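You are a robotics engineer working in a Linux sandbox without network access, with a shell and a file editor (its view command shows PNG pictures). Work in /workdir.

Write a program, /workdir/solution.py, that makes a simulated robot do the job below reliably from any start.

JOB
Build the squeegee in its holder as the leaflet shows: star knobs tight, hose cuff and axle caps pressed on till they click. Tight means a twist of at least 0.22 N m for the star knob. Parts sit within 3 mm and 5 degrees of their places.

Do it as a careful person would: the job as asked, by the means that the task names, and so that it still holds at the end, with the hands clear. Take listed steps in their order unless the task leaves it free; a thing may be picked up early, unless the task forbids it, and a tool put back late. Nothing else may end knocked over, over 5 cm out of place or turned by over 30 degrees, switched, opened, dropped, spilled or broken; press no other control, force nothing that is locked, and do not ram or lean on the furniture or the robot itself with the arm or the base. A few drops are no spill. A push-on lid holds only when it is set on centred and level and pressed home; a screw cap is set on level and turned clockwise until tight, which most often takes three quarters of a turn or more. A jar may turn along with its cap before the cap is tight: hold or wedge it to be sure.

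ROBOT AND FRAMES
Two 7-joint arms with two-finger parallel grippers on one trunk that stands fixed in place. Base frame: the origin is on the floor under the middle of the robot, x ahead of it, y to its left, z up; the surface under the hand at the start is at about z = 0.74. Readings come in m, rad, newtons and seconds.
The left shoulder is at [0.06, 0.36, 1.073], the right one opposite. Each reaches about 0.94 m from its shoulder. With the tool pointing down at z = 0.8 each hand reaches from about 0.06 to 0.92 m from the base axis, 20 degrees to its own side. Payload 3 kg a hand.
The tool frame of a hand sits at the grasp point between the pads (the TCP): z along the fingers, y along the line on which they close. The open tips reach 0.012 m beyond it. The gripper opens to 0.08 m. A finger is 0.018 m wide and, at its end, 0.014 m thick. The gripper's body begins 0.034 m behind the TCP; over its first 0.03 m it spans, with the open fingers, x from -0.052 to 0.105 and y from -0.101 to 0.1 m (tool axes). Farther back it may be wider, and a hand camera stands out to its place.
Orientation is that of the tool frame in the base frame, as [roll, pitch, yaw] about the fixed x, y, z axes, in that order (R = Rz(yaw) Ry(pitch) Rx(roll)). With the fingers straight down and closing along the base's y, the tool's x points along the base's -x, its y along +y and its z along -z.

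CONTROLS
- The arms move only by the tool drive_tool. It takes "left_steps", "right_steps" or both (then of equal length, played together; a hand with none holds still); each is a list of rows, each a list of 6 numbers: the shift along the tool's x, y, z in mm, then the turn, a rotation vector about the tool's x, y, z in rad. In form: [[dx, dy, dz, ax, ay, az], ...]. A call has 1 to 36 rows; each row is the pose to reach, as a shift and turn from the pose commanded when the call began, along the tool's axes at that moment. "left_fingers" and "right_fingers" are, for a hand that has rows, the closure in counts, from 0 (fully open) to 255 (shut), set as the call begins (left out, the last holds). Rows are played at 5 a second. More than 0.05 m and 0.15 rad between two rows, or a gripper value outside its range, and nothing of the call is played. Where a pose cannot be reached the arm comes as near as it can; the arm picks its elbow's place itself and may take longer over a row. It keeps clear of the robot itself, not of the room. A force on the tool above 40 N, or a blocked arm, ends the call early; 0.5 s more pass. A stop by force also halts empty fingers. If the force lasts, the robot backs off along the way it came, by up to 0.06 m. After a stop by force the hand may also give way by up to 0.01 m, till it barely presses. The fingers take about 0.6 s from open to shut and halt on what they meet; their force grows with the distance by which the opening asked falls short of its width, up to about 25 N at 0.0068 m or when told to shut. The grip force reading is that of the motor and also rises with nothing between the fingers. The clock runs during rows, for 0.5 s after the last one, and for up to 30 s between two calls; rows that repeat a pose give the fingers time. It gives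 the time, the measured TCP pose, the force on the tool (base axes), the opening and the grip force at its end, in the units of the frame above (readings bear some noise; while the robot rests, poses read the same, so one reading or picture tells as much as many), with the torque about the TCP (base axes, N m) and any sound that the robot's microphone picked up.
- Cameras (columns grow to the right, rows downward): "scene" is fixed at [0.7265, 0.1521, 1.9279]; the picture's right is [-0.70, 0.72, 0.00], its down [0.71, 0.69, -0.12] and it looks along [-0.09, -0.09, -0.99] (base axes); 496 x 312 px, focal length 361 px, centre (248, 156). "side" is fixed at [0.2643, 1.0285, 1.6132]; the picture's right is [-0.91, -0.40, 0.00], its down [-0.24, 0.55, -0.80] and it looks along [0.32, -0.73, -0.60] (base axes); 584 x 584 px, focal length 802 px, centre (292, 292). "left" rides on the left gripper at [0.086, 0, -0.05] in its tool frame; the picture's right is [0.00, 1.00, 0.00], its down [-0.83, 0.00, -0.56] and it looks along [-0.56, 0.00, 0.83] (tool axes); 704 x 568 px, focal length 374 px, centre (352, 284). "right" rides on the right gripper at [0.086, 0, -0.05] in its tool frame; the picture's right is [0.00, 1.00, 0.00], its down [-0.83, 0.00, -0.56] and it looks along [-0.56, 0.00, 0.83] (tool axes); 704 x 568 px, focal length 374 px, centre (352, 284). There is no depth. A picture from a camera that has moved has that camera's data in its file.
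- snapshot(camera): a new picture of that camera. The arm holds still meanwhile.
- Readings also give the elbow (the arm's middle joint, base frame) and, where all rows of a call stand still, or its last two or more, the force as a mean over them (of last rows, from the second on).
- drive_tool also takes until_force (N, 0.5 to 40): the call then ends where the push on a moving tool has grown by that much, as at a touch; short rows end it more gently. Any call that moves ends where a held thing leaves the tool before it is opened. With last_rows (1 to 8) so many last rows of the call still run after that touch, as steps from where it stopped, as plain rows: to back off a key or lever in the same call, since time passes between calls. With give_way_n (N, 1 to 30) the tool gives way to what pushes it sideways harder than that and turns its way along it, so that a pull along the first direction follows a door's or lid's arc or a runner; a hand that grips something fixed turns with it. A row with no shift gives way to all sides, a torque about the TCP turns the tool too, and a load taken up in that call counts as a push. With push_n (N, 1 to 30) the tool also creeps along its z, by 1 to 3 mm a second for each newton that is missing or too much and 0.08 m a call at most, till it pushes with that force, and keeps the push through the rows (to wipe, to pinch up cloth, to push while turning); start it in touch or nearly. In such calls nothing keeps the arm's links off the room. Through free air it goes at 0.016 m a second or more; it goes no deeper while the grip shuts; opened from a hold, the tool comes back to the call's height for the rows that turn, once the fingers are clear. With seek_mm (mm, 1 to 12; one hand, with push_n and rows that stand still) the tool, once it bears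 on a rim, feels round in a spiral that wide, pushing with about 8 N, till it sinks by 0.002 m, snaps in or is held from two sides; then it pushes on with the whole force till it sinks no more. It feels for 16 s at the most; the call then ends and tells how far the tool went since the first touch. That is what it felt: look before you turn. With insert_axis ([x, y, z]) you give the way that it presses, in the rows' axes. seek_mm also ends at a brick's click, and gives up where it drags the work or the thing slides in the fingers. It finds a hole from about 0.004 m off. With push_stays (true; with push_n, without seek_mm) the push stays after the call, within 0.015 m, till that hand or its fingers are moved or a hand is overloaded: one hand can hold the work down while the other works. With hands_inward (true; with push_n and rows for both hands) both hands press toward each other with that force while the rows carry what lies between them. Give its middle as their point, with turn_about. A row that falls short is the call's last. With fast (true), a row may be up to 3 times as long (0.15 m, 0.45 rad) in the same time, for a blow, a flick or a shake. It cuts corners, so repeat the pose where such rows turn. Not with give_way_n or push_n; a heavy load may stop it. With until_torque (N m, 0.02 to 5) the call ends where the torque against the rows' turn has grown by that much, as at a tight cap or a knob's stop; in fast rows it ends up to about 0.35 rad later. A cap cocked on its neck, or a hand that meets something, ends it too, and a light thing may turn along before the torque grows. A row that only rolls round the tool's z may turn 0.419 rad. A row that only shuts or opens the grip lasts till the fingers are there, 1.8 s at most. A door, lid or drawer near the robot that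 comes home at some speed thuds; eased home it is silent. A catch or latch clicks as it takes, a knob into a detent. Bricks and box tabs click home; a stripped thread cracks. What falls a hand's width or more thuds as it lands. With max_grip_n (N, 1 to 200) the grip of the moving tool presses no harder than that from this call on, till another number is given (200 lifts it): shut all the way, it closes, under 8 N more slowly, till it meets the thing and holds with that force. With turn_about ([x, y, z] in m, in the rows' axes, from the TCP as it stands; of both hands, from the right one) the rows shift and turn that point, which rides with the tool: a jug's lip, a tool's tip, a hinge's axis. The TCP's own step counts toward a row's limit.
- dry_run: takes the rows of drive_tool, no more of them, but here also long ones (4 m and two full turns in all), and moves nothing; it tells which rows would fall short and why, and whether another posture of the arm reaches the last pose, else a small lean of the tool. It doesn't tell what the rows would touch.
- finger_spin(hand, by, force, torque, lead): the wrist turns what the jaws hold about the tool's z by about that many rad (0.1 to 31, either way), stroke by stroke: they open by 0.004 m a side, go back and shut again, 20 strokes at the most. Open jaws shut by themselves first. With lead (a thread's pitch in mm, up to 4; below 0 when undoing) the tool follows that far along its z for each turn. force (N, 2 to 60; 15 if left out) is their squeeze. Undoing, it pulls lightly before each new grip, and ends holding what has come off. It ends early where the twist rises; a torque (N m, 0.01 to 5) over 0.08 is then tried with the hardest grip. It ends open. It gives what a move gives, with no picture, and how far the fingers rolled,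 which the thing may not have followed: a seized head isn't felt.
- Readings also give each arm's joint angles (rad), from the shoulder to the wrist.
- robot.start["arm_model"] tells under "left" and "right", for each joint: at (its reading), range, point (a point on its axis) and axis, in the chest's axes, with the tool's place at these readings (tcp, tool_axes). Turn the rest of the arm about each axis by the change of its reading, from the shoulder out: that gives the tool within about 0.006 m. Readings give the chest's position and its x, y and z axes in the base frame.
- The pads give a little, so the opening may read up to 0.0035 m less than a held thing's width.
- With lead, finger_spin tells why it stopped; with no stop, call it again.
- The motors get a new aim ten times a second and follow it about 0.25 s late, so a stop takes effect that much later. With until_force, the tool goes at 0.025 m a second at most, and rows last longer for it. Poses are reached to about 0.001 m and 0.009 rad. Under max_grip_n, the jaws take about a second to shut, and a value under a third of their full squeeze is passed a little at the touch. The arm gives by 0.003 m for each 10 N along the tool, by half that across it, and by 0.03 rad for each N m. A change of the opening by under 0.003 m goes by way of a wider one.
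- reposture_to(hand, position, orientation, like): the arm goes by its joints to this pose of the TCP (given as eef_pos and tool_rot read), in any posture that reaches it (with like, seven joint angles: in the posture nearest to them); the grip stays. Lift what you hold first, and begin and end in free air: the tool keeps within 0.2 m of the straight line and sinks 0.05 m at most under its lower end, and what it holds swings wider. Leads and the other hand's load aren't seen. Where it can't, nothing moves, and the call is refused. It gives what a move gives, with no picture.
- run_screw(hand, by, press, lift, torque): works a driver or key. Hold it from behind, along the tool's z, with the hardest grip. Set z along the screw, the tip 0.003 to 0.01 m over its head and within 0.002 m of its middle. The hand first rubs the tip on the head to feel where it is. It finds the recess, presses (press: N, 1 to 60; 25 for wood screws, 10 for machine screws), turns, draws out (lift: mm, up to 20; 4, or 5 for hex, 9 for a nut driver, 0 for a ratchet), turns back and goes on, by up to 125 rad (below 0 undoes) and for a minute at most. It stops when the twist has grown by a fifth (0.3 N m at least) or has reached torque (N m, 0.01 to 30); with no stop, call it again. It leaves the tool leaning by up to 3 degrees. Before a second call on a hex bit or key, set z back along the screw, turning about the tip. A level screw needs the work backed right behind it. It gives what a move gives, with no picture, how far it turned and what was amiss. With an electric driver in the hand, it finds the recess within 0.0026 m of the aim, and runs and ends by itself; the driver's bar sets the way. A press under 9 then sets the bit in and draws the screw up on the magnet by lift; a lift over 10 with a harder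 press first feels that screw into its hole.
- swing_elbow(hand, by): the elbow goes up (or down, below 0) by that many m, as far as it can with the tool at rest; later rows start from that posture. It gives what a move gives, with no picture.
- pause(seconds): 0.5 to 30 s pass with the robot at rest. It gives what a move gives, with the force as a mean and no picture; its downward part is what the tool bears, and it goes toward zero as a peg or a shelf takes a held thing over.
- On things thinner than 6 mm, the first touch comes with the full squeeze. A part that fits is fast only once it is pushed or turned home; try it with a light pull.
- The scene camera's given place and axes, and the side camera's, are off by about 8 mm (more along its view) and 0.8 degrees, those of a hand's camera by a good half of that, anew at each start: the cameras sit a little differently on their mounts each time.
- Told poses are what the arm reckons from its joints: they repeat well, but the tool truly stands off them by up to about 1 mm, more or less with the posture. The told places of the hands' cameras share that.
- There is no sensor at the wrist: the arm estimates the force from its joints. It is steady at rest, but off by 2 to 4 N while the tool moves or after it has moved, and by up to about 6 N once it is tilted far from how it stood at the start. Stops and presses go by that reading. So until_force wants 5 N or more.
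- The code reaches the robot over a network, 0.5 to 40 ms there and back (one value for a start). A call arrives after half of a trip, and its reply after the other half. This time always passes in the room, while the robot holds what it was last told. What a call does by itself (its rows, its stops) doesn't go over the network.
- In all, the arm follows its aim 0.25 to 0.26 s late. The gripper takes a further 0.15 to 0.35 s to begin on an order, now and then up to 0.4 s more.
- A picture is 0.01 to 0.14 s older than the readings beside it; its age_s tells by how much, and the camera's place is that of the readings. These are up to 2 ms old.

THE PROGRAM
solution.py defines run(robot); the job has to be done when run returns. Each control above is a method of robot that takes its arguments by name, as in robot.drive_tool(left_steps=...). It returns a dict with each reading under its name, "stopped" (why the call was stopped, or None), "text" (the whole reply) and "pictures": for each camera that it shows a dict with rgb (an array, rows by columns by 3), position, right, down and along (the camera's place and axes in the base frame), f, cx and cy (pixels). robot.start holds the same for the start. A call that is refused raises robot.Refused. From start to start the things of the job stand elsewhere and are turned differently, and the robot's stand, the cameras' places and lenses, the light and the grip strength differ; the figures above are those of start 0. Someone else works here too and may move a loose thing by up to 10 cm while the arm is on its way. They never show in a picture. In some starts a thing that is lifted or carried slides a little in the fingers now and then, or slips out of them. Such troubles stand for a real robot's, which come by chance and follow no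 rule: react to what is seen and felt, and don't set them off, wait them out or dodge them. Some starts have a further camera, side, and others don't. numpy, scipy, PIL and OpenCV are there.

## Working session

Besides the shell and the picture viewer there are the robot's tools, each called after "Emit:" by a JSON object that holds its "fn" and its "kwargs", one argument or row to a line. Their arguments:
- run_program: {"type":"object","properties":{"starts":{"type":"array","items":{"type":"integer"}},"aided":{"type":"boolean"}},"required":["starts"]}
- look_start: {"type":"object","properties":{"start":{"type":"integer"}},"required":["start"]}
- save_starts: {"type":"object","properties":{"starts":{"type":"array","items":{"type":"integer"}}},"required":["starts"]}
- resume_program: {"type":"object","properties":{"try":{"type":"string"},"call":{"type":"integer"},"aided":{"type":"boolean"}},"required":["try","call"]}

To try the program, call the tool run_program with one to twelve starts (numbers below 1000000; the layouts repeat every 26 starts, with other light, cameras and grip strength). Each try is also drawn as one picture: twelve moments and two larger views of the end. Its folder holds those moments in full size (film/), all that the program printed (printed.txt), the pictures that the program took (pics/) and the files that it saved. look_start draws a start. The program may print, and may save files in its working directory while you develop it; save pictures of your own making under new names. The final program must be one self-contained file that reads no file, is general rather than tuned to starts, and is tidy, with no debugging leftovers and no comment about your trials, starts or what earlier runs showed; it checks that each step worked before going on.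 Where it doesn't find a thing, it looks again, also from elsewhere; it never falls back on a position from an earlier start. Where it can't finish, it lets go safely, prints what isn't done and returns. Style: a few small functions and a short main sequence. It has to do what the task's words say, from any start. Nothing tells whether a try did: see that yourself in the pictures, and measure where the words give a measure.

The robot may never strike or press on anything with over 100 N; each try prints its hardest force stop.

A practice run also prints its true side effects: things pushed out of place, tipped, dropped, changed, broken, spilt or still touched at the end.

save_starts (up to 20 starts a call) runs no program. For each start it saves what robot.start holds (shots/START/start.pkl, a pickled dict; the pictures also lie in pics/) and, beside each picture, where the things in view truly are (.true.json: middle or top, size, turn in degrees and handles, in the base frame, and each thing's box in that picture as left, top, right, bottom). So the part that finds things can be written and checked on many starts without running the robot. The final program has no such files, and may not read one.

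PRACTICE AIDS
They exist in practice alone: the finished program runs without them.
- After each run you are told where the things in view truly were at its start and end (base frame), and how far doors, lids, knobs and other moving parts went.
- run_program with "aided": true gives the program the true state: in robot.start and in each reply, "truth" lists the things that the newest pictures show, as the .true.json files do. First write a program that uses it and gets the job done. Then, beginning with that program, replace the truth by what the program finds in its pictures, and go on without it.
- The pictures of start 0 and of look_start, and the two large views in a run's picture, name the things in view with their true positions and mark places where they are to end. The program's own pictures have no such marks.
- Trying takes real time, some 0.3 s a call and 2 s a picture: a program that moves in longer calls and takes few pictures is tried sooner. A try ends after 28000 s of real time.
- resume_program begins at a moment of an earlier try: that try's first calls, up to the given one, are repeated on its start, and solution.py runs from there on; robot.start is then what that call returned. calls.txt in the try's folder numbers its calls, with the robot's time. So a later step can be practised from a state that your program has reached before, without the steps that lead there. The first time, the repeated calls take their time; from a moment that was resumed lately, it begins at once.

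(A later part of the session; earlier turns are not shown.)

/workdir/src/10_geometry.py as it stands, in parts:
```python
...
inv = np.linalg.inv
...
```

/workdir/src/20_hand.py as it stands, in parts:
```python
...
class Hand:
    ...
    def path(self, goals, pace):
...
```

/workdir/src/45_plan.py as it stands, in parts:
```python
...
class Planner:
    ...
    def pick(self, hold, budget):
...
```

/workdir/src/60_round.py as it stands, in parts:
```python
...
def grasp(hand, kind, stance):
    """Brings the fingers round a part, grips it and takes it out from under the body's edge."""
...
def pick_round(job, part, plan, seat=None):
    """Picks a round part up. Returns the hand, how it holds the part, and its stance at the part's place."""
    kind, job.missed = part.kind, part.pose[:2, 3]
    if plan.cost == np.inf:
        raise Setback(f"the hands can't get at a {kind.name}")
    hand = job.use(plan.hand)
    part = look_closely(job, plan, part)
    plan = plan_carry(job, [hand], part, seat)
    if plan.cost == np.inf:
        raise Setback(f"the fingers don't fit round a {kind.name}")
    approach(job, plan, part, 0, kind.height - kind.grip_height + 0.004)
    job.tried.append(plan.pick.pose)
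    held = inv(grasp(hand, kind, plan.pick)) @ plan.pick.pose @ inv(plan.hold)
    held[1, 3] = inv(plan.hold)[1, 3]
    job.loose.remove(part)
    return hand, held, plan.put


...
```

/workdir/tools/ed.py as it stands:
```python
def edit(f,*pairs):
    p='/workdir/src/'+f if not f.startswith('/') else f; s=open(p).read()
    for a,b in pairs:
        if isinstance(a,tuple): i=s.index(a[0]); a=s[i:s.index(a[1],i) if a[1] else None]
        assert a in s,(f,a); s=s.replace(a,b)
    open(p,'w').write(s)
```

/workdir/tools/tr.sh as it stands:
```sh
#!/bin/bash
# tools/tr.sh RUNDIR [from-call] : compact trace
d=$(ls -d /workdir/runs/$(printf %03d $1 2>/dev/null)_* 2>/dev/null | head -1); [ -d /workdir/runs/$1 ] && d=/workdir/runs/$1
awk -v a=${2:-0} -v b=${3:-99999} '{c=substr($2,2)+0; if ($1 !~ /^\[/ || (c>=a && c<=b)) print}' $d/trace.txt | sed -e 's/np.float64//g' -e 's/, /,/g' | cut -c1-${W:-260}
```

View /tmp/a.png

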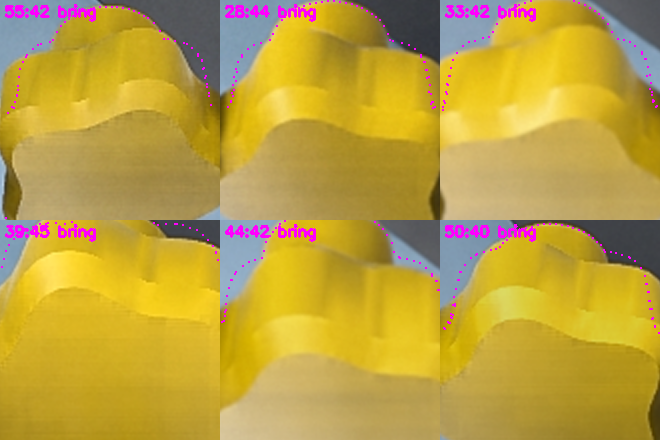

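```bash
cd /workdir && cat tools/ed.py
python3 - <<'E'
import sys; sys.path.insert(0,'tools')
from ed import edit
edit('src/60_round.py',("held = inv(grasp(hand, kind, plan.pick)) @ plan.pick.pose @ inv(plan.hold)","held = inv(grasp(hand, kind, plan.pick)) @ part.pose"))
E
W=250 tools/tr.sh 024_start40 30 110
```

```text
def edit(f,*pairs):
    p='/workdir/src/'+f if not f.startswith('/') else f; s=open(p).read()
    for a,b in pairs:
        if isinstance(a,tuple): i=s.index(a[0]); a=s[i:s.index(a[1],i) if a[1] else None]
        assert a in s,(f,a); s=s.replace(a,b)
    open(p,'w').write(s)
[76 c30 v11 127] l travel>go 12 w>0.0800  p [0.7396,0.5004,1.0202] miss [0.4,0.1,-0.2,1.5,-1.0,-1.4] F [-1.0,-3.8,1.7] T [0.29,0.12,-0.11] w 0.0799 0.1 
[80 c32 v12 138] l travel>go 8 w>0.0800  p [0.6108,0.3799,0.9897] miss [0.6,0.3,-0.7,1.5,-1.0,-1.4] F [-0.2,-1.2,1.3] T [0.03,0.21,0.0] w 0.0799 0.1 
[80 c33 v13 145] LOOSE 17 [('wheel',874,-284,0.8),('cap',840,-164,0.55),('cuff',636,-264,0.95),('washer',718,-422,0.91),('washer',672,-355,0.88),('bush',727,-305,0.8),('knob',787,-285,0.69),('grid',601,-356,0.64),('knob',658,-178,1.0),('washer',882,3
[80 c33 v13 145] STEP 0 clear_body
[80 c33 v13 145] MARK before 0 clear_body 33
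[80 c33 v13 160] PLAN axle cap out [ 0.8401 -0.1645] 2.45 right lean 0.90 put 0.1 0 0
[88 c34 v13 164] l travel>go 10   p [0.6807,0.51,0.9992] miss [0.5,0.1,-0.8,0.5,0.3,-0.5] F [-1.1,-1.9,2.7] T [0.1,0.14,-0.19] w 0.0799 0.1 
[94 c35 v13 169] r travel>go 25 w>0.0360  p [0.7779,-0.3187,0.9553] miss [-0.2,-0.3,-0.5,2.5,2.5,0.4] F [0.9,0.2,-0.7] T [0.08,-0.25,-0.11] w 0.0363 0.1 
[99 c36 v13 172] r travel>go 19   p [0.835,-0.2066,0.801] miss [-0.1,-0.1,-0.5,-3.0,0.1,-2.9] F [0.6,0.3,-0.1] T [-0.07,-0.14,-0.07] w 0.0363 0.0 
[100 c37 v13 173] r trim>go 3 w>0.0360  p [0.835,-0.2066,0.8012] miss [-0.1,-0.1,-0.3,-3.0,-0.0,-1.0] F [1.0,0.3,-0.2] T [-0.02,-0.1,0.02] w 0.0363 0.1 
[103 c39 v14 181] r travel>go 9 w>0.0360  p [0.8305,-0.2461,0.8009] miss [0.1,0.1,-0.6,-3.0,-0.0,-3.0] F [1.1,0.5,-0.7] T [-0.04,0.04,0.01] w 0.0363 0.1 
[104 c40 v14 182] r trim>go 3 w>0.0360  p [0.8305,-0.246,0.8011] miss [0.1,0.2,-0.4,-2.9,0.7,-0.1] F [1.3,0.6,-0.8] T [-0.02,0.07,-0.01] w 0.0363 0.1 
[105 c41 v14 182] r approach>trim 2   p [0.8305,-0.246,0.801] miss [0.2,0.5,-0.9,-5.9,1.4,-0.2] F [1.4,0.8,-0.5] T [-0.05,0.07,-0.06] w 0.0363 0.1 
[105 c42 v15 188] PLAN axle cap out [ 0.8405 -0.164 ] 2.81 right lean 0.80 put 0.1 0 0
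[111 c43 v15 192] r travel>go 12 w>0.0360  p [0.8293,-0.2048,0.778] miss [-0.7,0.0,-0.7,-0.7,1.3,-1.0] F [1.8,0.1,-1.8] T [0.05,0.0,0.08] w 0.0363 0.0 
[112 c44 v15 193] r trim>go 3 w>0.0360  p [0.8293,-0.2048,0.7782] miss [-0.7,0.0,-0.5,-0.7,1.3,-1.0] F [1.8,0.5,-1.6] T [-0.02,0.02,0.04] w 0.0363 0.0 
[113 c45 v15 194] r approach>trim 2   p [0.8297,-0.2045,0.7782] miss [-0.9,0.3,-0.9,-1.4,2.7,-2.1] F [1.2,0.4,-2.1] T [0.08,-0.09,-0.11] w 0.0363 0.1 
[113 c45 v15 194] GRASP axle cap cost 1.96 play 14 slide 0.04
[115 c46 v15 195] r grasp>feel 7  {'until_force': 6} p [0.8305,-0.2044,0.7655] miss [0.5,0.4,8.7,-3.2,3.4,0.4] F [0.9,0.6,0.4] T [-0.04,-0.05,-0.04] w 0.0363 0.1 stopped in row 6 (right hand): the force on the tool changed by as much as was asked; th
[116 c47 v15 196] r grasp>feel 3  {'until_force': 15} p [0.8299,-0.2052,0.7665] miss [-0.1,-0.4,0.0,-0.7,1.3,-1.0] F [0.3,0.0,-0.4] T [-0.08,-0.03,0.02] w 0.0363 0.1 
[116 c47 v15 196] PRINT Setback: the fingers struck something by the axle cap.
[117 c48 v15 197] r let_go>grip 1 w>0.0443 {'max_grip_n': 200} p [0.8294,-0.2054,0.7666] miss [-0.6,-0.6,0.1,3.6,-2.1,1.7] F [0.9,0.4,-0.9] T [-0.04,-0.07,0.06] w 0.044 0.0 
[118 c49 v15 198] r let_go>go 4   p [0.8293,-0.2055,0.8163] miss [-0.7,-0.7,-0.2,3.6,-2.1,-0.3] F [1.0,-0.1,-1.5] T [0.2,-0.08,0.12] w 0.044 0.1 
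[124 c50 v15 202] r travel>go 25 w>0.0800  p [0.8016,-0.1843,0.9358] miss [-0.9,-0.6,0.3,2.5,-3.5,4.9] F [0.2,-0.9,-2.4] T [0.14,-0.32,-0.04] w 0.0799 0.0 
[129 c51 v15 206] r travel>go 23   p [0.7771,-0.165,0.9405] miss [-0.4,-0.5,0.1,5.1,-2.0,2.2] F [1.4,-0.4,-0.7] T [0.01,-0.09,-0.16] w 0.0799 0.1 
[129 c52 v16 228] PLAN axle cap out [ 0.8405 -0.164 ] 3.15 right lean 0.90 put 0.1 0 0
[141 c53 v16 235] r travel>go 23 w>0.0800  p [0.7869,-0.1783,0.9353] miss [-1.0,-1.5,0.2,5.9,-0.4,-4.1] F [1.5,-0.3,-1.3] T [-0.03,-0.09,-0.16] w 0.0799 0.0 
[146 c54 v16 239] r travel>go 26   p [0.7973,-0.1887,0.801] miss [-0.6,-0.1,-0.5,0.3,-7.7,0.3] F [0.7,0.5,-1.2] T [0.07,-0.01,-0.13] w 0.0799 0.0 
[147 c55 v16 240] r trim>go 3 w>0.0800  p [0.7973,-0.1887,0.8011] miss [-0.6,-0.1,-0.4,0.3,-7.7,0.3] F [0.7,0.3,-1.4] T [0.11,-0.01,-0.08] w 0.0799 0.0 
[148 c56 v16 241] r approach>trim 2   p [0.7973,-0.1887,0.8011] miss [-1.2,-0.3,-0.8,4.9,-7.7,0.7] F [0.1,0.2,-1.6] T [0.05,-0.14,-0.1] w 0.0799 0.1 
[152 c58 v17 247] r travel>go 9 w>0.0800  p [0.7775,-0.2237,0.8014] miss [-0.7,-0.3,-0.1,3.5,-6.0,0.2] F [1.4,0.3,-2.4] T [0.23,0.0,-0.12] w 0.0799 0.0 
[153 c59 v17 247] r trim>go 3 w>0.0800  p [0.7775,-0.2237,0.8015] miss [-0.7,-0.3,-0.0,3.5,-6.0,0.2] F [1.4,0.1,-2.2] T [0.27,-0.03,-0.1] w 0.0799 0.1 
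[154 c60 v17 248] r approach>trim 2   p [0.7787,-0.2234,0.8015] miss [-0.2,-0.3,-0.0,-0.2,-6.4,1.0] F [0.8,-0.2,-1.4] T [0.11,-0.07,-0.05] w 0.0799 0.0 
[154 c61 v18 256] PLAN axle cap out [ 0.8402 -0.1641] 3.15 right lean 0.90 put 0.1 0 0
[160 c62 v18 260] r travel>go 10 w>0.0800  p [0.7971,-0.1893,0.7738] miss [-0.5,-0.6,0.1,3.5,-6.0,-2.2] F [0.5,-0.7,-2.3] T [0.08,-0.31,-0.11] w 0.0799 0.0 
[161 c63 v18 261] r trim>go 3 w>0.0800  p [0.7971,-0.1893,0.774] miss [-0.5,-0.6,0.3,3.5,-6.0,-2.2] F [0.1,-0.5,-2.5] T [0.12,-0.35,-0.06] w 0.0799 0.1 
[162 c64 v18 262] r approach>trim 2   p [0.7977,-0.1884,0.773] miss [-0.5,-0.3,-0.4,-0.2,-6.4,-2.8] F [0.4,-0.3,-2.0] T [0.22,-0.02,0.0] w 0.0799 0.2 
[162 c64 v18 262] GRASP axle cap cost 2.19 play 58 slide 0.04
[163 c65 v18 263] r grasp>feel 6  {'until_force': 6} p [0.797,-0.1886,0.7563] miss [-0.6,0.1,-0.2,3.5,-6.0,-2.2] F [0.9,-0.5,-1.9] T [0.2,-0.13,0.0] w 0.0799 0.0 
[166 c66 v18 265] r grasp>feel 12  {'until_force': 6} p [0.8166,-0.1545,0.7564] miss [-0.7,-0.6,-0.1,1.8,-5.0,-2.2] F [1.3,-0.5,-0.6] T [0.01,-0.03,0.01] w 0.0799 0.0 
[172 c67 v18 271] r take>grip 1 w>0.0000 {'max_grip_n': 200} p [0.8076,-0.1487,0.756] miss [-9.7,5.2,-0.5,12.1,9.3,20.9] F [-26.4,2.1,3.9] T [0.33,0.18,0.21] w 0.0433 23.2 
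[173 c68 v18 274] r grasp>feel 13  {'until_force': 15} p [0.8066,-0.1487,0.756] miss [9.0,40.0,-1.5,16.7,3.0,10.0] F [-2.4,0.4,-0.1] T [0.22,-0.22,-0.21] w 0.0422 23.6 stopped in row 4 (right hand): the force on the tool changed by as much as was ask
[173 c68 v18 274] PRINT Setback: the fingers missed the axle cap.
[175 c69 v18 275] r let_go>grip 1 w>0.0502 {'max_grip_n': 200} p [0.8075,-0.1493,0.756] miss [0.9,-0.6,0.0,-0.0,0.0,8.0] F [2.2,-0.3,-1.6] T [0.26,-0.15,0.03] w 0.05 0.0 
[176 c70 v18 276] r let_go>go 4   p [0.807,-0.1485,0.7988] miss [0.4,0.2,-7.2,16.0,32.6,4.6] F [0.4,-3.1,-23.6] T [0.67,0.64,-0.02] w 0.0503 0.9 
[177 c71 v18 278] r travel>go 25 w>0.0800  p [0.8034,-0.1476,0.8091] miss [11.0,8.7,-126.1,1110.3,1525.5,-1991.9] F [2.8,-8.1,-21.7] T [0.74,0.75,0.02] w 0.0733 1.8 stops so far: 1,the hardest at 44 N | stopped in row 2 (right hand): the force on the
[177 c71 v18 289] PLAN axle cap out [ 0.8402 -0.1641] 3.81 right lean 0.80 put 0.1 0 0
[185 c72 v18 296] r travel>go 12 w>0.0360  p [0.798,-0.1486,0.8249] miss [-31.7,56.3,23.1,145.2,96.8,-274.8] F [1.0,-2.4,-19.0] T [0.4,0.44,-0.11] w 0.0648 2.2 stops so far: 2,the hardest at 55 N | stopped in row 3 (right hand): the force on the tool
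[185 c72 v18 296] PRINT Setback: the right hand was stopped: stopped in row 3 (right hand): the force on the tool passed its limit at 55 N (the readings are from after the stop); the commanded pose is now the measured one.
[187 c73 v18 298] r let_go>grip 1 w>0.0728 {'max_grip_n': 200} p [0.7979,-0.147,0.8222] miss [-0.1,1.6,-2.7,6.5,13.7,-2.2] F [1.6,0.8,-15.2] T [0.21,0.35,0.1] w 0.0733 0.7 stops so far: 2,the hardest at 55 N
[189 c74 v18 300] r let_go>go 4   p [0.7921,-0.1452,0.837] miss [-5.9,3.4,-37.9,12.6,44.5,-0.1] F [0.8,-3.2,-17.3] T [0.46,0.49,-0.06] w 0.0747 2.3 stops so far: 3,the hardest at 55 N | stopped in row 3 (right hand): the force on the tool passed its 
[190 c75 v18 302] r travel>go 25 w>0.0800  p [0.7864,-0.1411,0.8547] miss [1.4,13.3,-80.4,942.1,1604.6,-2007.4] F [0.1,-5.8,-20.7] T [0.51,0.62,-0.25] w 0.0799 0.4 stops so far: 4,the hardest at 55 N | stopped in row 3 (right hand): the force on the 
[190 c75 v18 308] PLAN axle cap out [ 0.8402 -0.1641] 3.81 right lean 0.80 put 0.1 0 0
[198 c76 v18 316] r travel>go 11 w>0.0360  p [0.8307,-0.2044,0.8067] miss [1.0,0.5,4.9,-13.2,-29.6,6.8] F [1.1,0.3,-0.8] T [-0.13,-0.02,-0.08] w 0.0355 0.1 stops so far: 4,the hardest at 55 N
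[200 c77 v18 318] r trim>go 3 w>0.0360  p [0.83,-0.2053,0.8017] miss [0.3,-0.4,-0.1,-3.6,2.1,-1.5] F [0.2,0.4,-1.6] T [0.12,-0.13,0.06] w 0.0355 0.1 stops so far: 4,the hardest at 55 N
[200 c78 v18 322] r approach>trim 2   p [0.8293,-0.2047,0.8016] miss [-0.1,-0.1,-0.3,0.6,-1.6,-2.7] F [1.0,0.1,-1.6] T [0.02,-0.05,-0.03] w 0.0355 0.1 stops so far: 4,the hardest at 55 N
[204 c80 v19 328] r travel>go 9 w>0.0360  p [0.8195,-0.2435,0.8019] miss [-0.2,0.2,0.1,-1.3,2.9,2.0] F [1.3,0.2,-1.5] T [0.12,-0.04,-0.11] w 0.0355 0.1 stops so far: 4,the hardest at 55 N
[205 c81 v19 329] r trim>go 3 w>0.0360  p [0.8195,-0.2434,0.8021] miss [-0.2,0.3,0.3,-1.3,2.9,2.0] F [1.3,0.6,-1.2] T [0.07,0.0,-0.09] w 0.0355 0.1 stops so far: 4,the hardest at 55 N
[206 c82 v19 330] r approach>trim 2   p [0.8203,-0.2439,0.8021] miss [0.3,0.0,0.6,-2.6,5.9,3.9] F [0.9,0.3,-0.5] T [-0.1,0.03,0.01] w 0.0355 0.1 stops so far: 4,the hardest at 55 N
[209 c84 v20 336] r travel>go 9 w>0.0360  p [0.8095,-0.2819,0.8016] miss [-0.3,0.5,-0.2,0.9,-0.6,1.0] F [1.3,0.2,-0.6] T [-0.2,0.06,0.12] w 0.0355 0.0 stops so far: 4,the hardest at 55 N
[210 c85 v20 338] r trim>go 3 w>0.0360  p [0.8095,-0.2819,0.8017] miss [-0.3,0.5,-0.1,0.7,-1.3,0.2] F [1.1,0.4,-0.7] T [-0.16,0.04,0.05] w 0.0355 0.1 stops so far: 4,the hardest at 55 N
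[211 c86 v20 338] r approach>trim 2   p [0.8104,-0.2824,0.8017] miss [0.4,0.5,-0.2,1.6,-2.0,-0.8] F [1.4,0.4,-0.5] T [-0.15,-0.02,-0.02] w 0.0355 0.1 stops so far: 4,the hardest at 55 N
[211 c87 v21 341] PRINT Setback: a axle cap is not where it was.
[213 c88 v21 343] r let_go>grip 1 w>0.0435 {'max_grip_n': 200} p [0.8105,-0.2825,0.8018] miss [0.5,0.4,-0.1,1.4,-2.6,0.5] F [1.4,0.6,-0.9] T [-0.13,-0.07,-0.03] w 0.0437 0.1 stops so far: 4,the hardest at 55 N
[215 c89 v21 344] r let_go>go 4   p [0.8095,-0.2831,0.8521] miss [-0.5,-0.2,0.2,1.6,-2.0,-0.8] F [0.9,-0.9,-1.0] T [-0.04,-0.01,-0.05] w 0.0437 0.0 stops so far: 4,the hardest at 55 N
[220 c90 v21 348] r travel>go 24 w>0.0800  p [0.7935,-0.221,0.9352] miss [0.5,-0.3,-0.3,0.7,0.7,2.9] F [1.8,0.3,-1.3] T [-0.2,-0.03,0.02] w 0.0795 0.0 stops so far: 4,the hardest at 55 N
[225 c91 v21 351] r travel>go 23   p [0.7784,-0.1642,0.9405] miss [0.8,-0.1,0.1,-3.3,2.0,-1.4] F [-0.2,-0.3,-1.8] T [0.21,-0.25,-0.07] w 0.0795 0.0 stops so far: 4,the hardest at 55 N
[225 c92 v22 355] STEP 0 plain rubber strip
[225 c92 v22 355] MARK before 0 plain rubber strip 92
[230 c93 v22 358] r travel>go 13   p [0.6804,-0.5101,1.0001] miss [0.2,0.0,0.1,-2.4,-0.9,2.3] F [1.1,0.1,-0.1] T [-0.06,0.16,-0.22] w 0.0795 0.2 stops so far: 4,the hardest at 55 N
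[234 c94 v22 360] l travel>go 15 w>0.0800  p [0.6172,0.0498,1.0004] miss [0.2,0.2,0.3,-1.5,-2.0,-0.6] F [0.6,-3.8,3.7] T [0.37,0.42,0.03] w 0.0799 0.0 stops so far: 4,the hardest at 55 N
[242 c96 v23 372] l travel>go 19 w>0.0800  p [0.5851,0.1521,0.8585] miss [0.3,-0.2,-0.3,-1.6,3.8,0.1] F [-2.0,-1.0,0.4] T [0.06,-0.15,-0.05] w 0.0799 0.1 stops so far: 4,the hardest at 55 N
[243 c98 v24 376] l pick_arc>go 4 w>0.0220  p [0.5862,0.1528,0.8173] miss [0.6,-0.4,0.1,-1.8,1.8,1.1] F [0.2,-3.5,1.2] T [0.41,0.07,-0.2] w 0.0218 0.0 stops so far: 4,the hardest at 55 N
[245 c99 v24 377] l pick_arc>feel 8  {'until_force': 6} p [0.5862,0.1532,0.7925] miss [0.6,-0.0,0.3,-1.8,1.8,1.1] F [-1.1,-3.9,3.0] T [0.3,-0.13,-0.13] w 0.0218 0.1 stops so far: 4,the hardest at 55 N
[246 c100 v24 379] l take>grip 1 w>0.0000 {'max_grip_n': 200} p [0.5861,0.1532,0.7925] miss [0.5,-0.0,0.3,-1.6,3.8,-0.9] F [-2.0,-3.3,2.5] T [0.18,-0.05,-0.27] w 0.0092 23.1 stops so far: 4,the hardest at 55 N
[250 c101 v24 385] l travel>go 15   p [0.7918,0.1499,0.8698] miss [0.6,0.2,0.3,1.5,-0.5,0.6] F [-0.6,-1.1,-0.5] T [0.31,0.02,-0.05] w 0.0092 22.5 stops so far: 4,the hardest at 55 N
[250 c102 v25 386] HELD plain rubber strip 0.68 [0.2,-0.7,0.6,-4.4,-4.2,-6.6]
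[250 c102 v25 386]   fit body sup 0.07 at [0.8049,0.0504,0.7916] moved [-0.3,0.1,-0.0,-0.0,-0.0,0.5]
[251 c103 v25 388] l trim>go 3   p [0.7921,0.1493,0.851] miss [0.2,-0.2,0.9,-2.8,-0.8,-3.8] F [-0.7,-2.2,0.7] T [-0.05,0.04,-0.47] w 0.0092 23.1 stops so far: 4,the hardest at 55 N
[252 c104 v25 390] l fit_strip>trim 2   p [0.7923,0.149,0.8498] miss [0.7,-0.6,0.6,-3.2,0.0,-7.6] F [0.2,-1.9,0.1] T [-0.12,0.25,-0.37] w 0.0092 22.7 stops so far: 4,the hardest at 55 N
[253 c105 v25 392] l fit_strip>feel 18  {'until_force': 6} p [0.7932,0.1498,0.8478] miss [1.3,1.9,41.7,-31.3,-4.4,-1.7] F [-2.8,-1.8,1.3] T [-0.06,-0.14,-0.46] w 0.0092 23.1 stops so far: 4,the hardest at 55 N | stopped in row 4 (left hand): the forc
[253 c105 v25 392] PRINT Setback: the plain rubber strip did not enter its slot.
[255 c106 v25 395] l put_back>feel 4  {'until_force': 30} p [0.7916,0.1495,0.8573] miss [-1.6,-0.3,-0.5,2.8,4.8,4.9] F [-2.4,-0.7,2.0] T [0.03,-0.12,-0.17] w 0.0092 22.9 stops so far: 4,the hardest at 55 N
[258 c107 v25 399] l put_back>feel 12  {'until_force': 15} p [0.7922,0.1496,0.8991] miss [-1.0,-0.2,-0.9,0.9,5.1,4.9] F [1.1,-1.9,0.6] T [0.15,0.14,-0.07] w 0.0092 22.6 stops so far: 4,the hardest at 55 N
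[261 c108 v25 403] l travel>go 13   p [0.5842,0.1521,0.8128] miss [-1.4,-1.1,0.6,3.6,5.2,4.1] F [-3.3,-2.5,2.2] T [0.2,-0.24,0.02] w 0.0092 22.8 stops so far: 4,the hardest at 55 N
[263 c109 v25 406] l put_back>feel 8  {'until_force': 6} p [0.584,0.1517,0.7931] miss [-0.2,-0.4,0.4,2.0,-0.2,0.0] F [0.7,-2.2,4.4] T [0.36,0.3,-0.11] w 0.0092 22.7 stops so far: 4,the hardest at 55 N
[264 c110 v25 407] l let_go>grip 1 w>0.0172 {'max_grip_n': 200} p [0.5841,0.1518,0.7928] miss [-0.1,-0.3,0.1,2.0,-0.2,0.0] F [-1.1,-1.0,2.3] T [0.16,-0.04,-0.1] w 0.017 0.1 stops so far: 4,the hardest at 55 NTraceback (most recent call last):
  File "<stdin>", line 3, in <module>
  File "/workdir/tools/ed.py", line 2, in edit
    p='/workdir/src/'+f if not f.startswith('/') else f; s=open(p).read()
                                                           ~~~~^^^
FileNotFoundError: [Errno 2] No such file or directory: '/workdir/src/src/60_round.py'
```

```bash
cd /workdir && python3 - <<'E'
import sys; sys.path.insert(0,'tools')
from ed import edit
edit('60_round.py',("held = inv(grasp(hand, kind, plan.pick)) @ plan.pick.pose @ inv(plan.hold)","held = inv(grasp(hand, kind, plan.pick)) @ part.pose"))
E
W=330 tools/tr.sh 024_start58 37 52; echo; W=330 tools/tr.sh 024_start38 37 66; ls runs/024_start58/film | head -20
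```

```text
[102 c37 v14 167] r travel>go 18 w>0.0800  p [0.5959,-0.1106,0.8586] miss [-0.2,0.6,-0.1,-1.6,-2.0,-0.7] F [-0.6,-0.4,-0.4] T [0.1,0.06,-0.11] w 0.08 0.0 
[104 c39 v15 171] r pick_arc>go 4 w>0.0220  p [0.5954,-0.1102,0.8167] miss [-0.3,0.6,-0.2,-0.7,3.5,-2.3] F [-0.3,1.0,0.3] T [-0.1,0.02,-0.11] w 0.022 0.2 
[106 c40 v15 172] r pick_arc>feel 8  {'until_force': 6} p [0.5957,-0.1101,0.7918] miss [0.0,0.7,-0.1,-1.7,3.3,-2.3] F [1.2,0.6,2.2] T [0.12,0.14,0.02] w 0.022 0.1 
[107 c41 v15 174] r take>grip 1 w>0.0000 {'max_grip_n': 200} p [0.5956,-0.1101,0.7918] miss [-0.1,0.7,-0.1,-1.2,5.5,-0.3] F [-0.2,1.0,0.0] T [0.03,0.11,0.03] w 0.0089 30.6 
[109 c42 v15 177] r travel>go 15   p [0.6471,-0.1203,0.906] miss [-144.2,28.5,36.8,-22.6,-2.1,38.8] F [0.4,0.5,-1.2] T [0.0,0.28,-0.09] w 0.0 24.0 heard: thud,thud | stopped in row 8 (right hand): the held thing left the tool; the commanded pose is now the measured one
[109 c42 v15 177] PRINT Setback: the right hand was stopped: stopped in row 8 (right hand): the held thing left the tool; the commanded pose is now the measured one.
[110 c43 v15 178] r let_go>grip 1 w>0.0080 {'max_grip_n': 200} p [0.6455,-0.1198,0.9057] miss [-1.6,0.5,-0.3,2.4,-1.6,1.0] F [-0.4,0.8,-0.4] T [0.07,-0.07,-0.04] w 0.008 0.0 heard: thud
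[111 c44 v15 180] r let_go>go 4   p [0.6444,-0.1199,0.9559] miss [-2.7,0.4,-0.1,2.4,-1.6,1.0] F [-0.7,1.9,-1.4] T [-0.13,0.08,-0.14] w 0.008 0.0 
[116 c45 v15 184] r travel>go 17 w>0.0800  p [0.585,-0.1201,0.941] miss [0.5,0.2,0.6,-1.5,2.0,-2.6] F [0.8,-0.8,-1.0] T [0.08,0.18,-0.22] w 0.08 0.0 
[120 c47 v16 197] r travel>go 7 w>0.0800  p [0.6187,-0.0494,1.0005] miss [0.9,-0.2,0.4,-1.5,2.0,-2.6] F [1.0,0.0,-2.6] T [-0.03,0.19,-0.21] w 0.08 0.2 
[127 c49 v17 213] r travel>go 8 w>0.0800  p [0.6717,-0.1691,1.0605] miss [0.3,0.5,0.4,-1.5,2.0,-2.6] F [0.9,0.8,-1.5] T [0.03,0.25,-0.16] w 0.08 0.0 
[134 c51 v18 234] r travel>go 10 w>0.0800  p [0.5936,0.0513,1.0602] miss [0.7,0.4,0.1,-1.5,2.0,-2.6] F [-0.2,-0.4,-1.3] T [0.06,0.12,-0.07] w 0.08 0.1 
[134 c52 v19 241] PRINT Setback: the plain rubber strip was not found.

[100 c38 v15 173] l pick_arc>go 10 w>0.0280  p [0.6234,0.1358,0.8162] miss [-0.7,0.0,-0.3,-2.2,-1.3,3.4] F [3.0,0.3,1.3] T [-0.18,0.33,-0.02] w 0.0281 0.1 
[102 c39 v15 174] l pick_arc>feel 8  {'until_force': 6} p [0.6237,0.1359,0.7914] miss [-0.4,0.1,-0.1,-2.2,-1.3,3.4] F [2.2,-1.7,1.2] T [0.13,0.34,0.06] w 0.0281 0.1 
[104 c40 v15 176] l take>grip 1 w>0.0000 {'max_grip_n': 12} p [0.6239,0.136,0.7919] miss [-0.2,0.2,0.4,-2.3,-2.3,3.4] F [2.5,-1.2,1.6] T [-0.11,0.43,-0.06] w 0.0121 7.7 
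[108 c41 v15 181] l travel>go 16   p [0.8346,0.15,0.8684] miss [-0.3,-0.4,-0.5,3.4,-1.8,1.1] F [1.4,0.8,0.1] T [-0.21,0.36,-0.05] w 0.0119 7.2 
[108 c42 v16 184] HELD plain rubber strip 0.7 [-0.5,0.1,0.1,68.4,60.2,-3.6]
[108 c42 v16 184]   fit body sup 0.69 at [0.8541,0.0496,0.7919] moved [-0.7,-0.1,-0.0,-0.0,-0.0,4.1]
[109 c43 v16 185] l trim>go 3   p [0.8339,0.1503,0.8487] miss [0.1,-0.5,-0.1,-2.1,-3.1,-1.3] F [0.3,0.1,-0.2] T [-0.22,0.18,-0.15] w 0.0119 8.1 
[110 c44 v16 186] l fit_strip>trim 2   p [0.8334,0.1512,0.8488] miss [-0.4,-0.0,-0.1,-0.9,0.3,-3.1] F [-0.4,0.0,0.0] T [-0.24,0.14,-0.19] w 0.0119 7.3 
[112 c45 v16 189] l fit_strip>feel 13  {'until_force': 6} p [0.8331,0.1513,0.8441] miss [-0.7,2.0,24.3,-28.8,3.3,-3.8] F [1.1,-2.4,2.2] T [0.0,0.31,0.01] w 0.0121 8.2 stopped in row 5 (left hand): the force on the tool changed by as much as was asked; the commanded pose now lies on the row's line,as far along as the tool got
[112 c45 v16 189] PRINT Setback: the plain rubber strip did not enter its slot.
[113 c46 v16 191] l put_back>feel 4  {'until_force': 30} p [0.8338,0.1511,0.8538] miss [0.7,-0.2,-0.3,-1.0,0.2,2.0] F [1.5,-1.0,-0.7] T [-0.14,0.11,-0.19] w 0.0119 7.5 
[116 c47 v16 194] l put_back>feel 13  {'until_force': 15} p [0.8339,0.151,0.8997] miss [0.8,-0.3,-0.3,-1.0,0.2,2.0] F [1.1,-2.0,0.0] T [-0.05,0.29,-0.05] w 0.0119 7.6 
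[120 c48 v16 198] l travel>go 13   p [0.6245,0.1343,0.8112] miss [0.4,-1.5,-0.3,-4.4,-3.1,4.4] F [2.1,-1.0,0.6] T [-0.01,0.44,0.12] w 0.0119 7.6 
[122 c49 v16 200] l put_back>feel 8  {'until_force': 6} p [0.6248,0.1341,0.7929] miss [0.3,-0.2,0.9,-1.1,-0.9,4.0] F [3.3,-1.1,2.0] T [-0.37,0.6,-0.14] w 0.0122 9.5 stopped in row 8 (left hand): the force on the tool changed by as much as was asked; the commanded pose now lies on the row's line,as far along as the tool got
[123 c50 v16 201] l let_go>grip 1 w>0.0202 {'max_grip_n': 200} p [0.6248,0.1341,0.7929] miss [0.0,0.0,0.0,-0.0,-0.0,0.0] F [2.9,-1.0,2.1] T [-0.11,0.59,-0.16] w 0.0202 0.0 
[124 c51 v16 202] l let_go>go 4   p [0.6248,0.1339,0.8427] miss [0.0,-0.2,-0.2,0.1,1.0,-0.0] F [1.7,-1.2,-0.2] T [-0.15,0.05,0.04] w 0.0202 0.0 
[128 c52 v16 205] l travel>go 18 w>0.0800  p [0.6668,0.0495,1.0006] miss [0.3,-0.3,0.2,-0.4,-3.0,-4.2] F [0.9,-1.3,2.1] T [-0.07,0.38,-0.04] w 0.0801 0.1 
[137 c54 v17 219] l travel>go 19 w>0.0800  p [0.6312,0.1337,0.8587] miss [-0.2,0.5,-0.1,2.8,-1.9,1.3] F [-0.5,-0.6,1.2] T [0.03,0.1,0.15] w 0.0801 0.0 
[140 c56 v18 224] l pick_arc>go 9 w>0.0280  p [0.6262,0.135,0.8168] miss [0.3,0.8,0.2,2.0,0.2,-0.0] F [0.7,-0.9,1.3] T [-0.14,0.21,-0.13] w 0.0282 0.0 
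[142 c57 v18 226] l pick_arc>feel 8  {'until_force': 6} p [0.6261,0.1341,0.7916] miss [0.2,-0.1,0.0,2.0,0.2,-0.0] F [3.0,-2.4,2.0] T [0.02,0.46,0.1] w 0.0282 0.0 
[144 c58 v18 227] l take>grip 1 w>0.0000 {'max_grip_n': 12} p [0.6262,0.1343,0.7919] miss [0.3,0.1,0.3,2.0,0.2,-0.0] F [3.1,-0.5,1.5] T [-0.06,0.34,0.08] w 0.0121 7.8 
[146 c59 v18 229] l travel>go 16   p [0.6807,0.1395,0.9056] miss [-154.7,-10.7,36.8,30.4,3.6,43.4] F [1.7,-0.5,-0.2] T [-0.23,0.25,0.12] w 0.0 16.6 stopped in row 8 (left hand): the held thing left the tool; the commanded pose is now the measured one
[146 c59 v18 229] PRINT Setback: the left hand was stopped: stopped in row 8 (left hand): the held thing left the tool; the commanded pose is now the measured one.
[147 c60 v18 231] l let_go>grip 1 w>0.0080 {'max_grip_n': 200} p [0.6798,0.1384,0.9058] miss [-0.9,-1.1,0.2,-0.2,-2.0,-4.0] F [1.6,0.6,0.7] T [-0.21,0.32,-0.13] w 0.008 0.0 
[148 c61 v18 232] l let_go>go 4   p [0.6796,0.1385,0.9554] miss [-1.1,-1.0,-0.2,-0.2,-2.0,-4.0] F [0.8,1.2,-0.4] T [-0.22,0.13,-0.07] w 0.008 0.1 
[153 c62 v18 235] l travel>go 17 w>0.0800  p [0.6187,0.139,0.9411] miss [0.6,-0.5,0.7,-2.4,4.0,1.0] F [0.9,0.6,2.3] T [-0.2,0.41,-0.05] w 0.0801 0.1 
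[157 c64 v19 243] l travel>go 7 w>0.0800  p [0.6659,0.0496,1.0001] miss [-0.6,-0.2,-0.3,-0.5,-5.0,-0.2] F [0.7,0.5,1.5] T [-0.13,0.33,-0.25] w 0.0801 0.0 
[164 c66 v20 257] l travel>go 8 w>0.0800  p [0.7201,0.1693,1.0609] miss [-1.0,-0.4,0.5,-0.5,-5.0,1.8] F [0.2,-0.1,0.6] T [-0.18,0.17,-0.1] w 0.0801 0.1 
00_0s.png
01_39s.png
02_89s.png
03_146s.png
04_222s.png
05_313s.png
06_488s.png
07_680s.png
08_896s.png
09_1048s.png
10_1224s.png
11_1376s.png
```

```bash
cd /workdir && python3 tools/off.py runs/024_start38 2 0.7 15 18 19 20 && cp /tmp/a.png /tmp/b.png && python3 tools/off.py runs/024_start58 2 0.7 14 15 16 17
```

```text
(no output)
```

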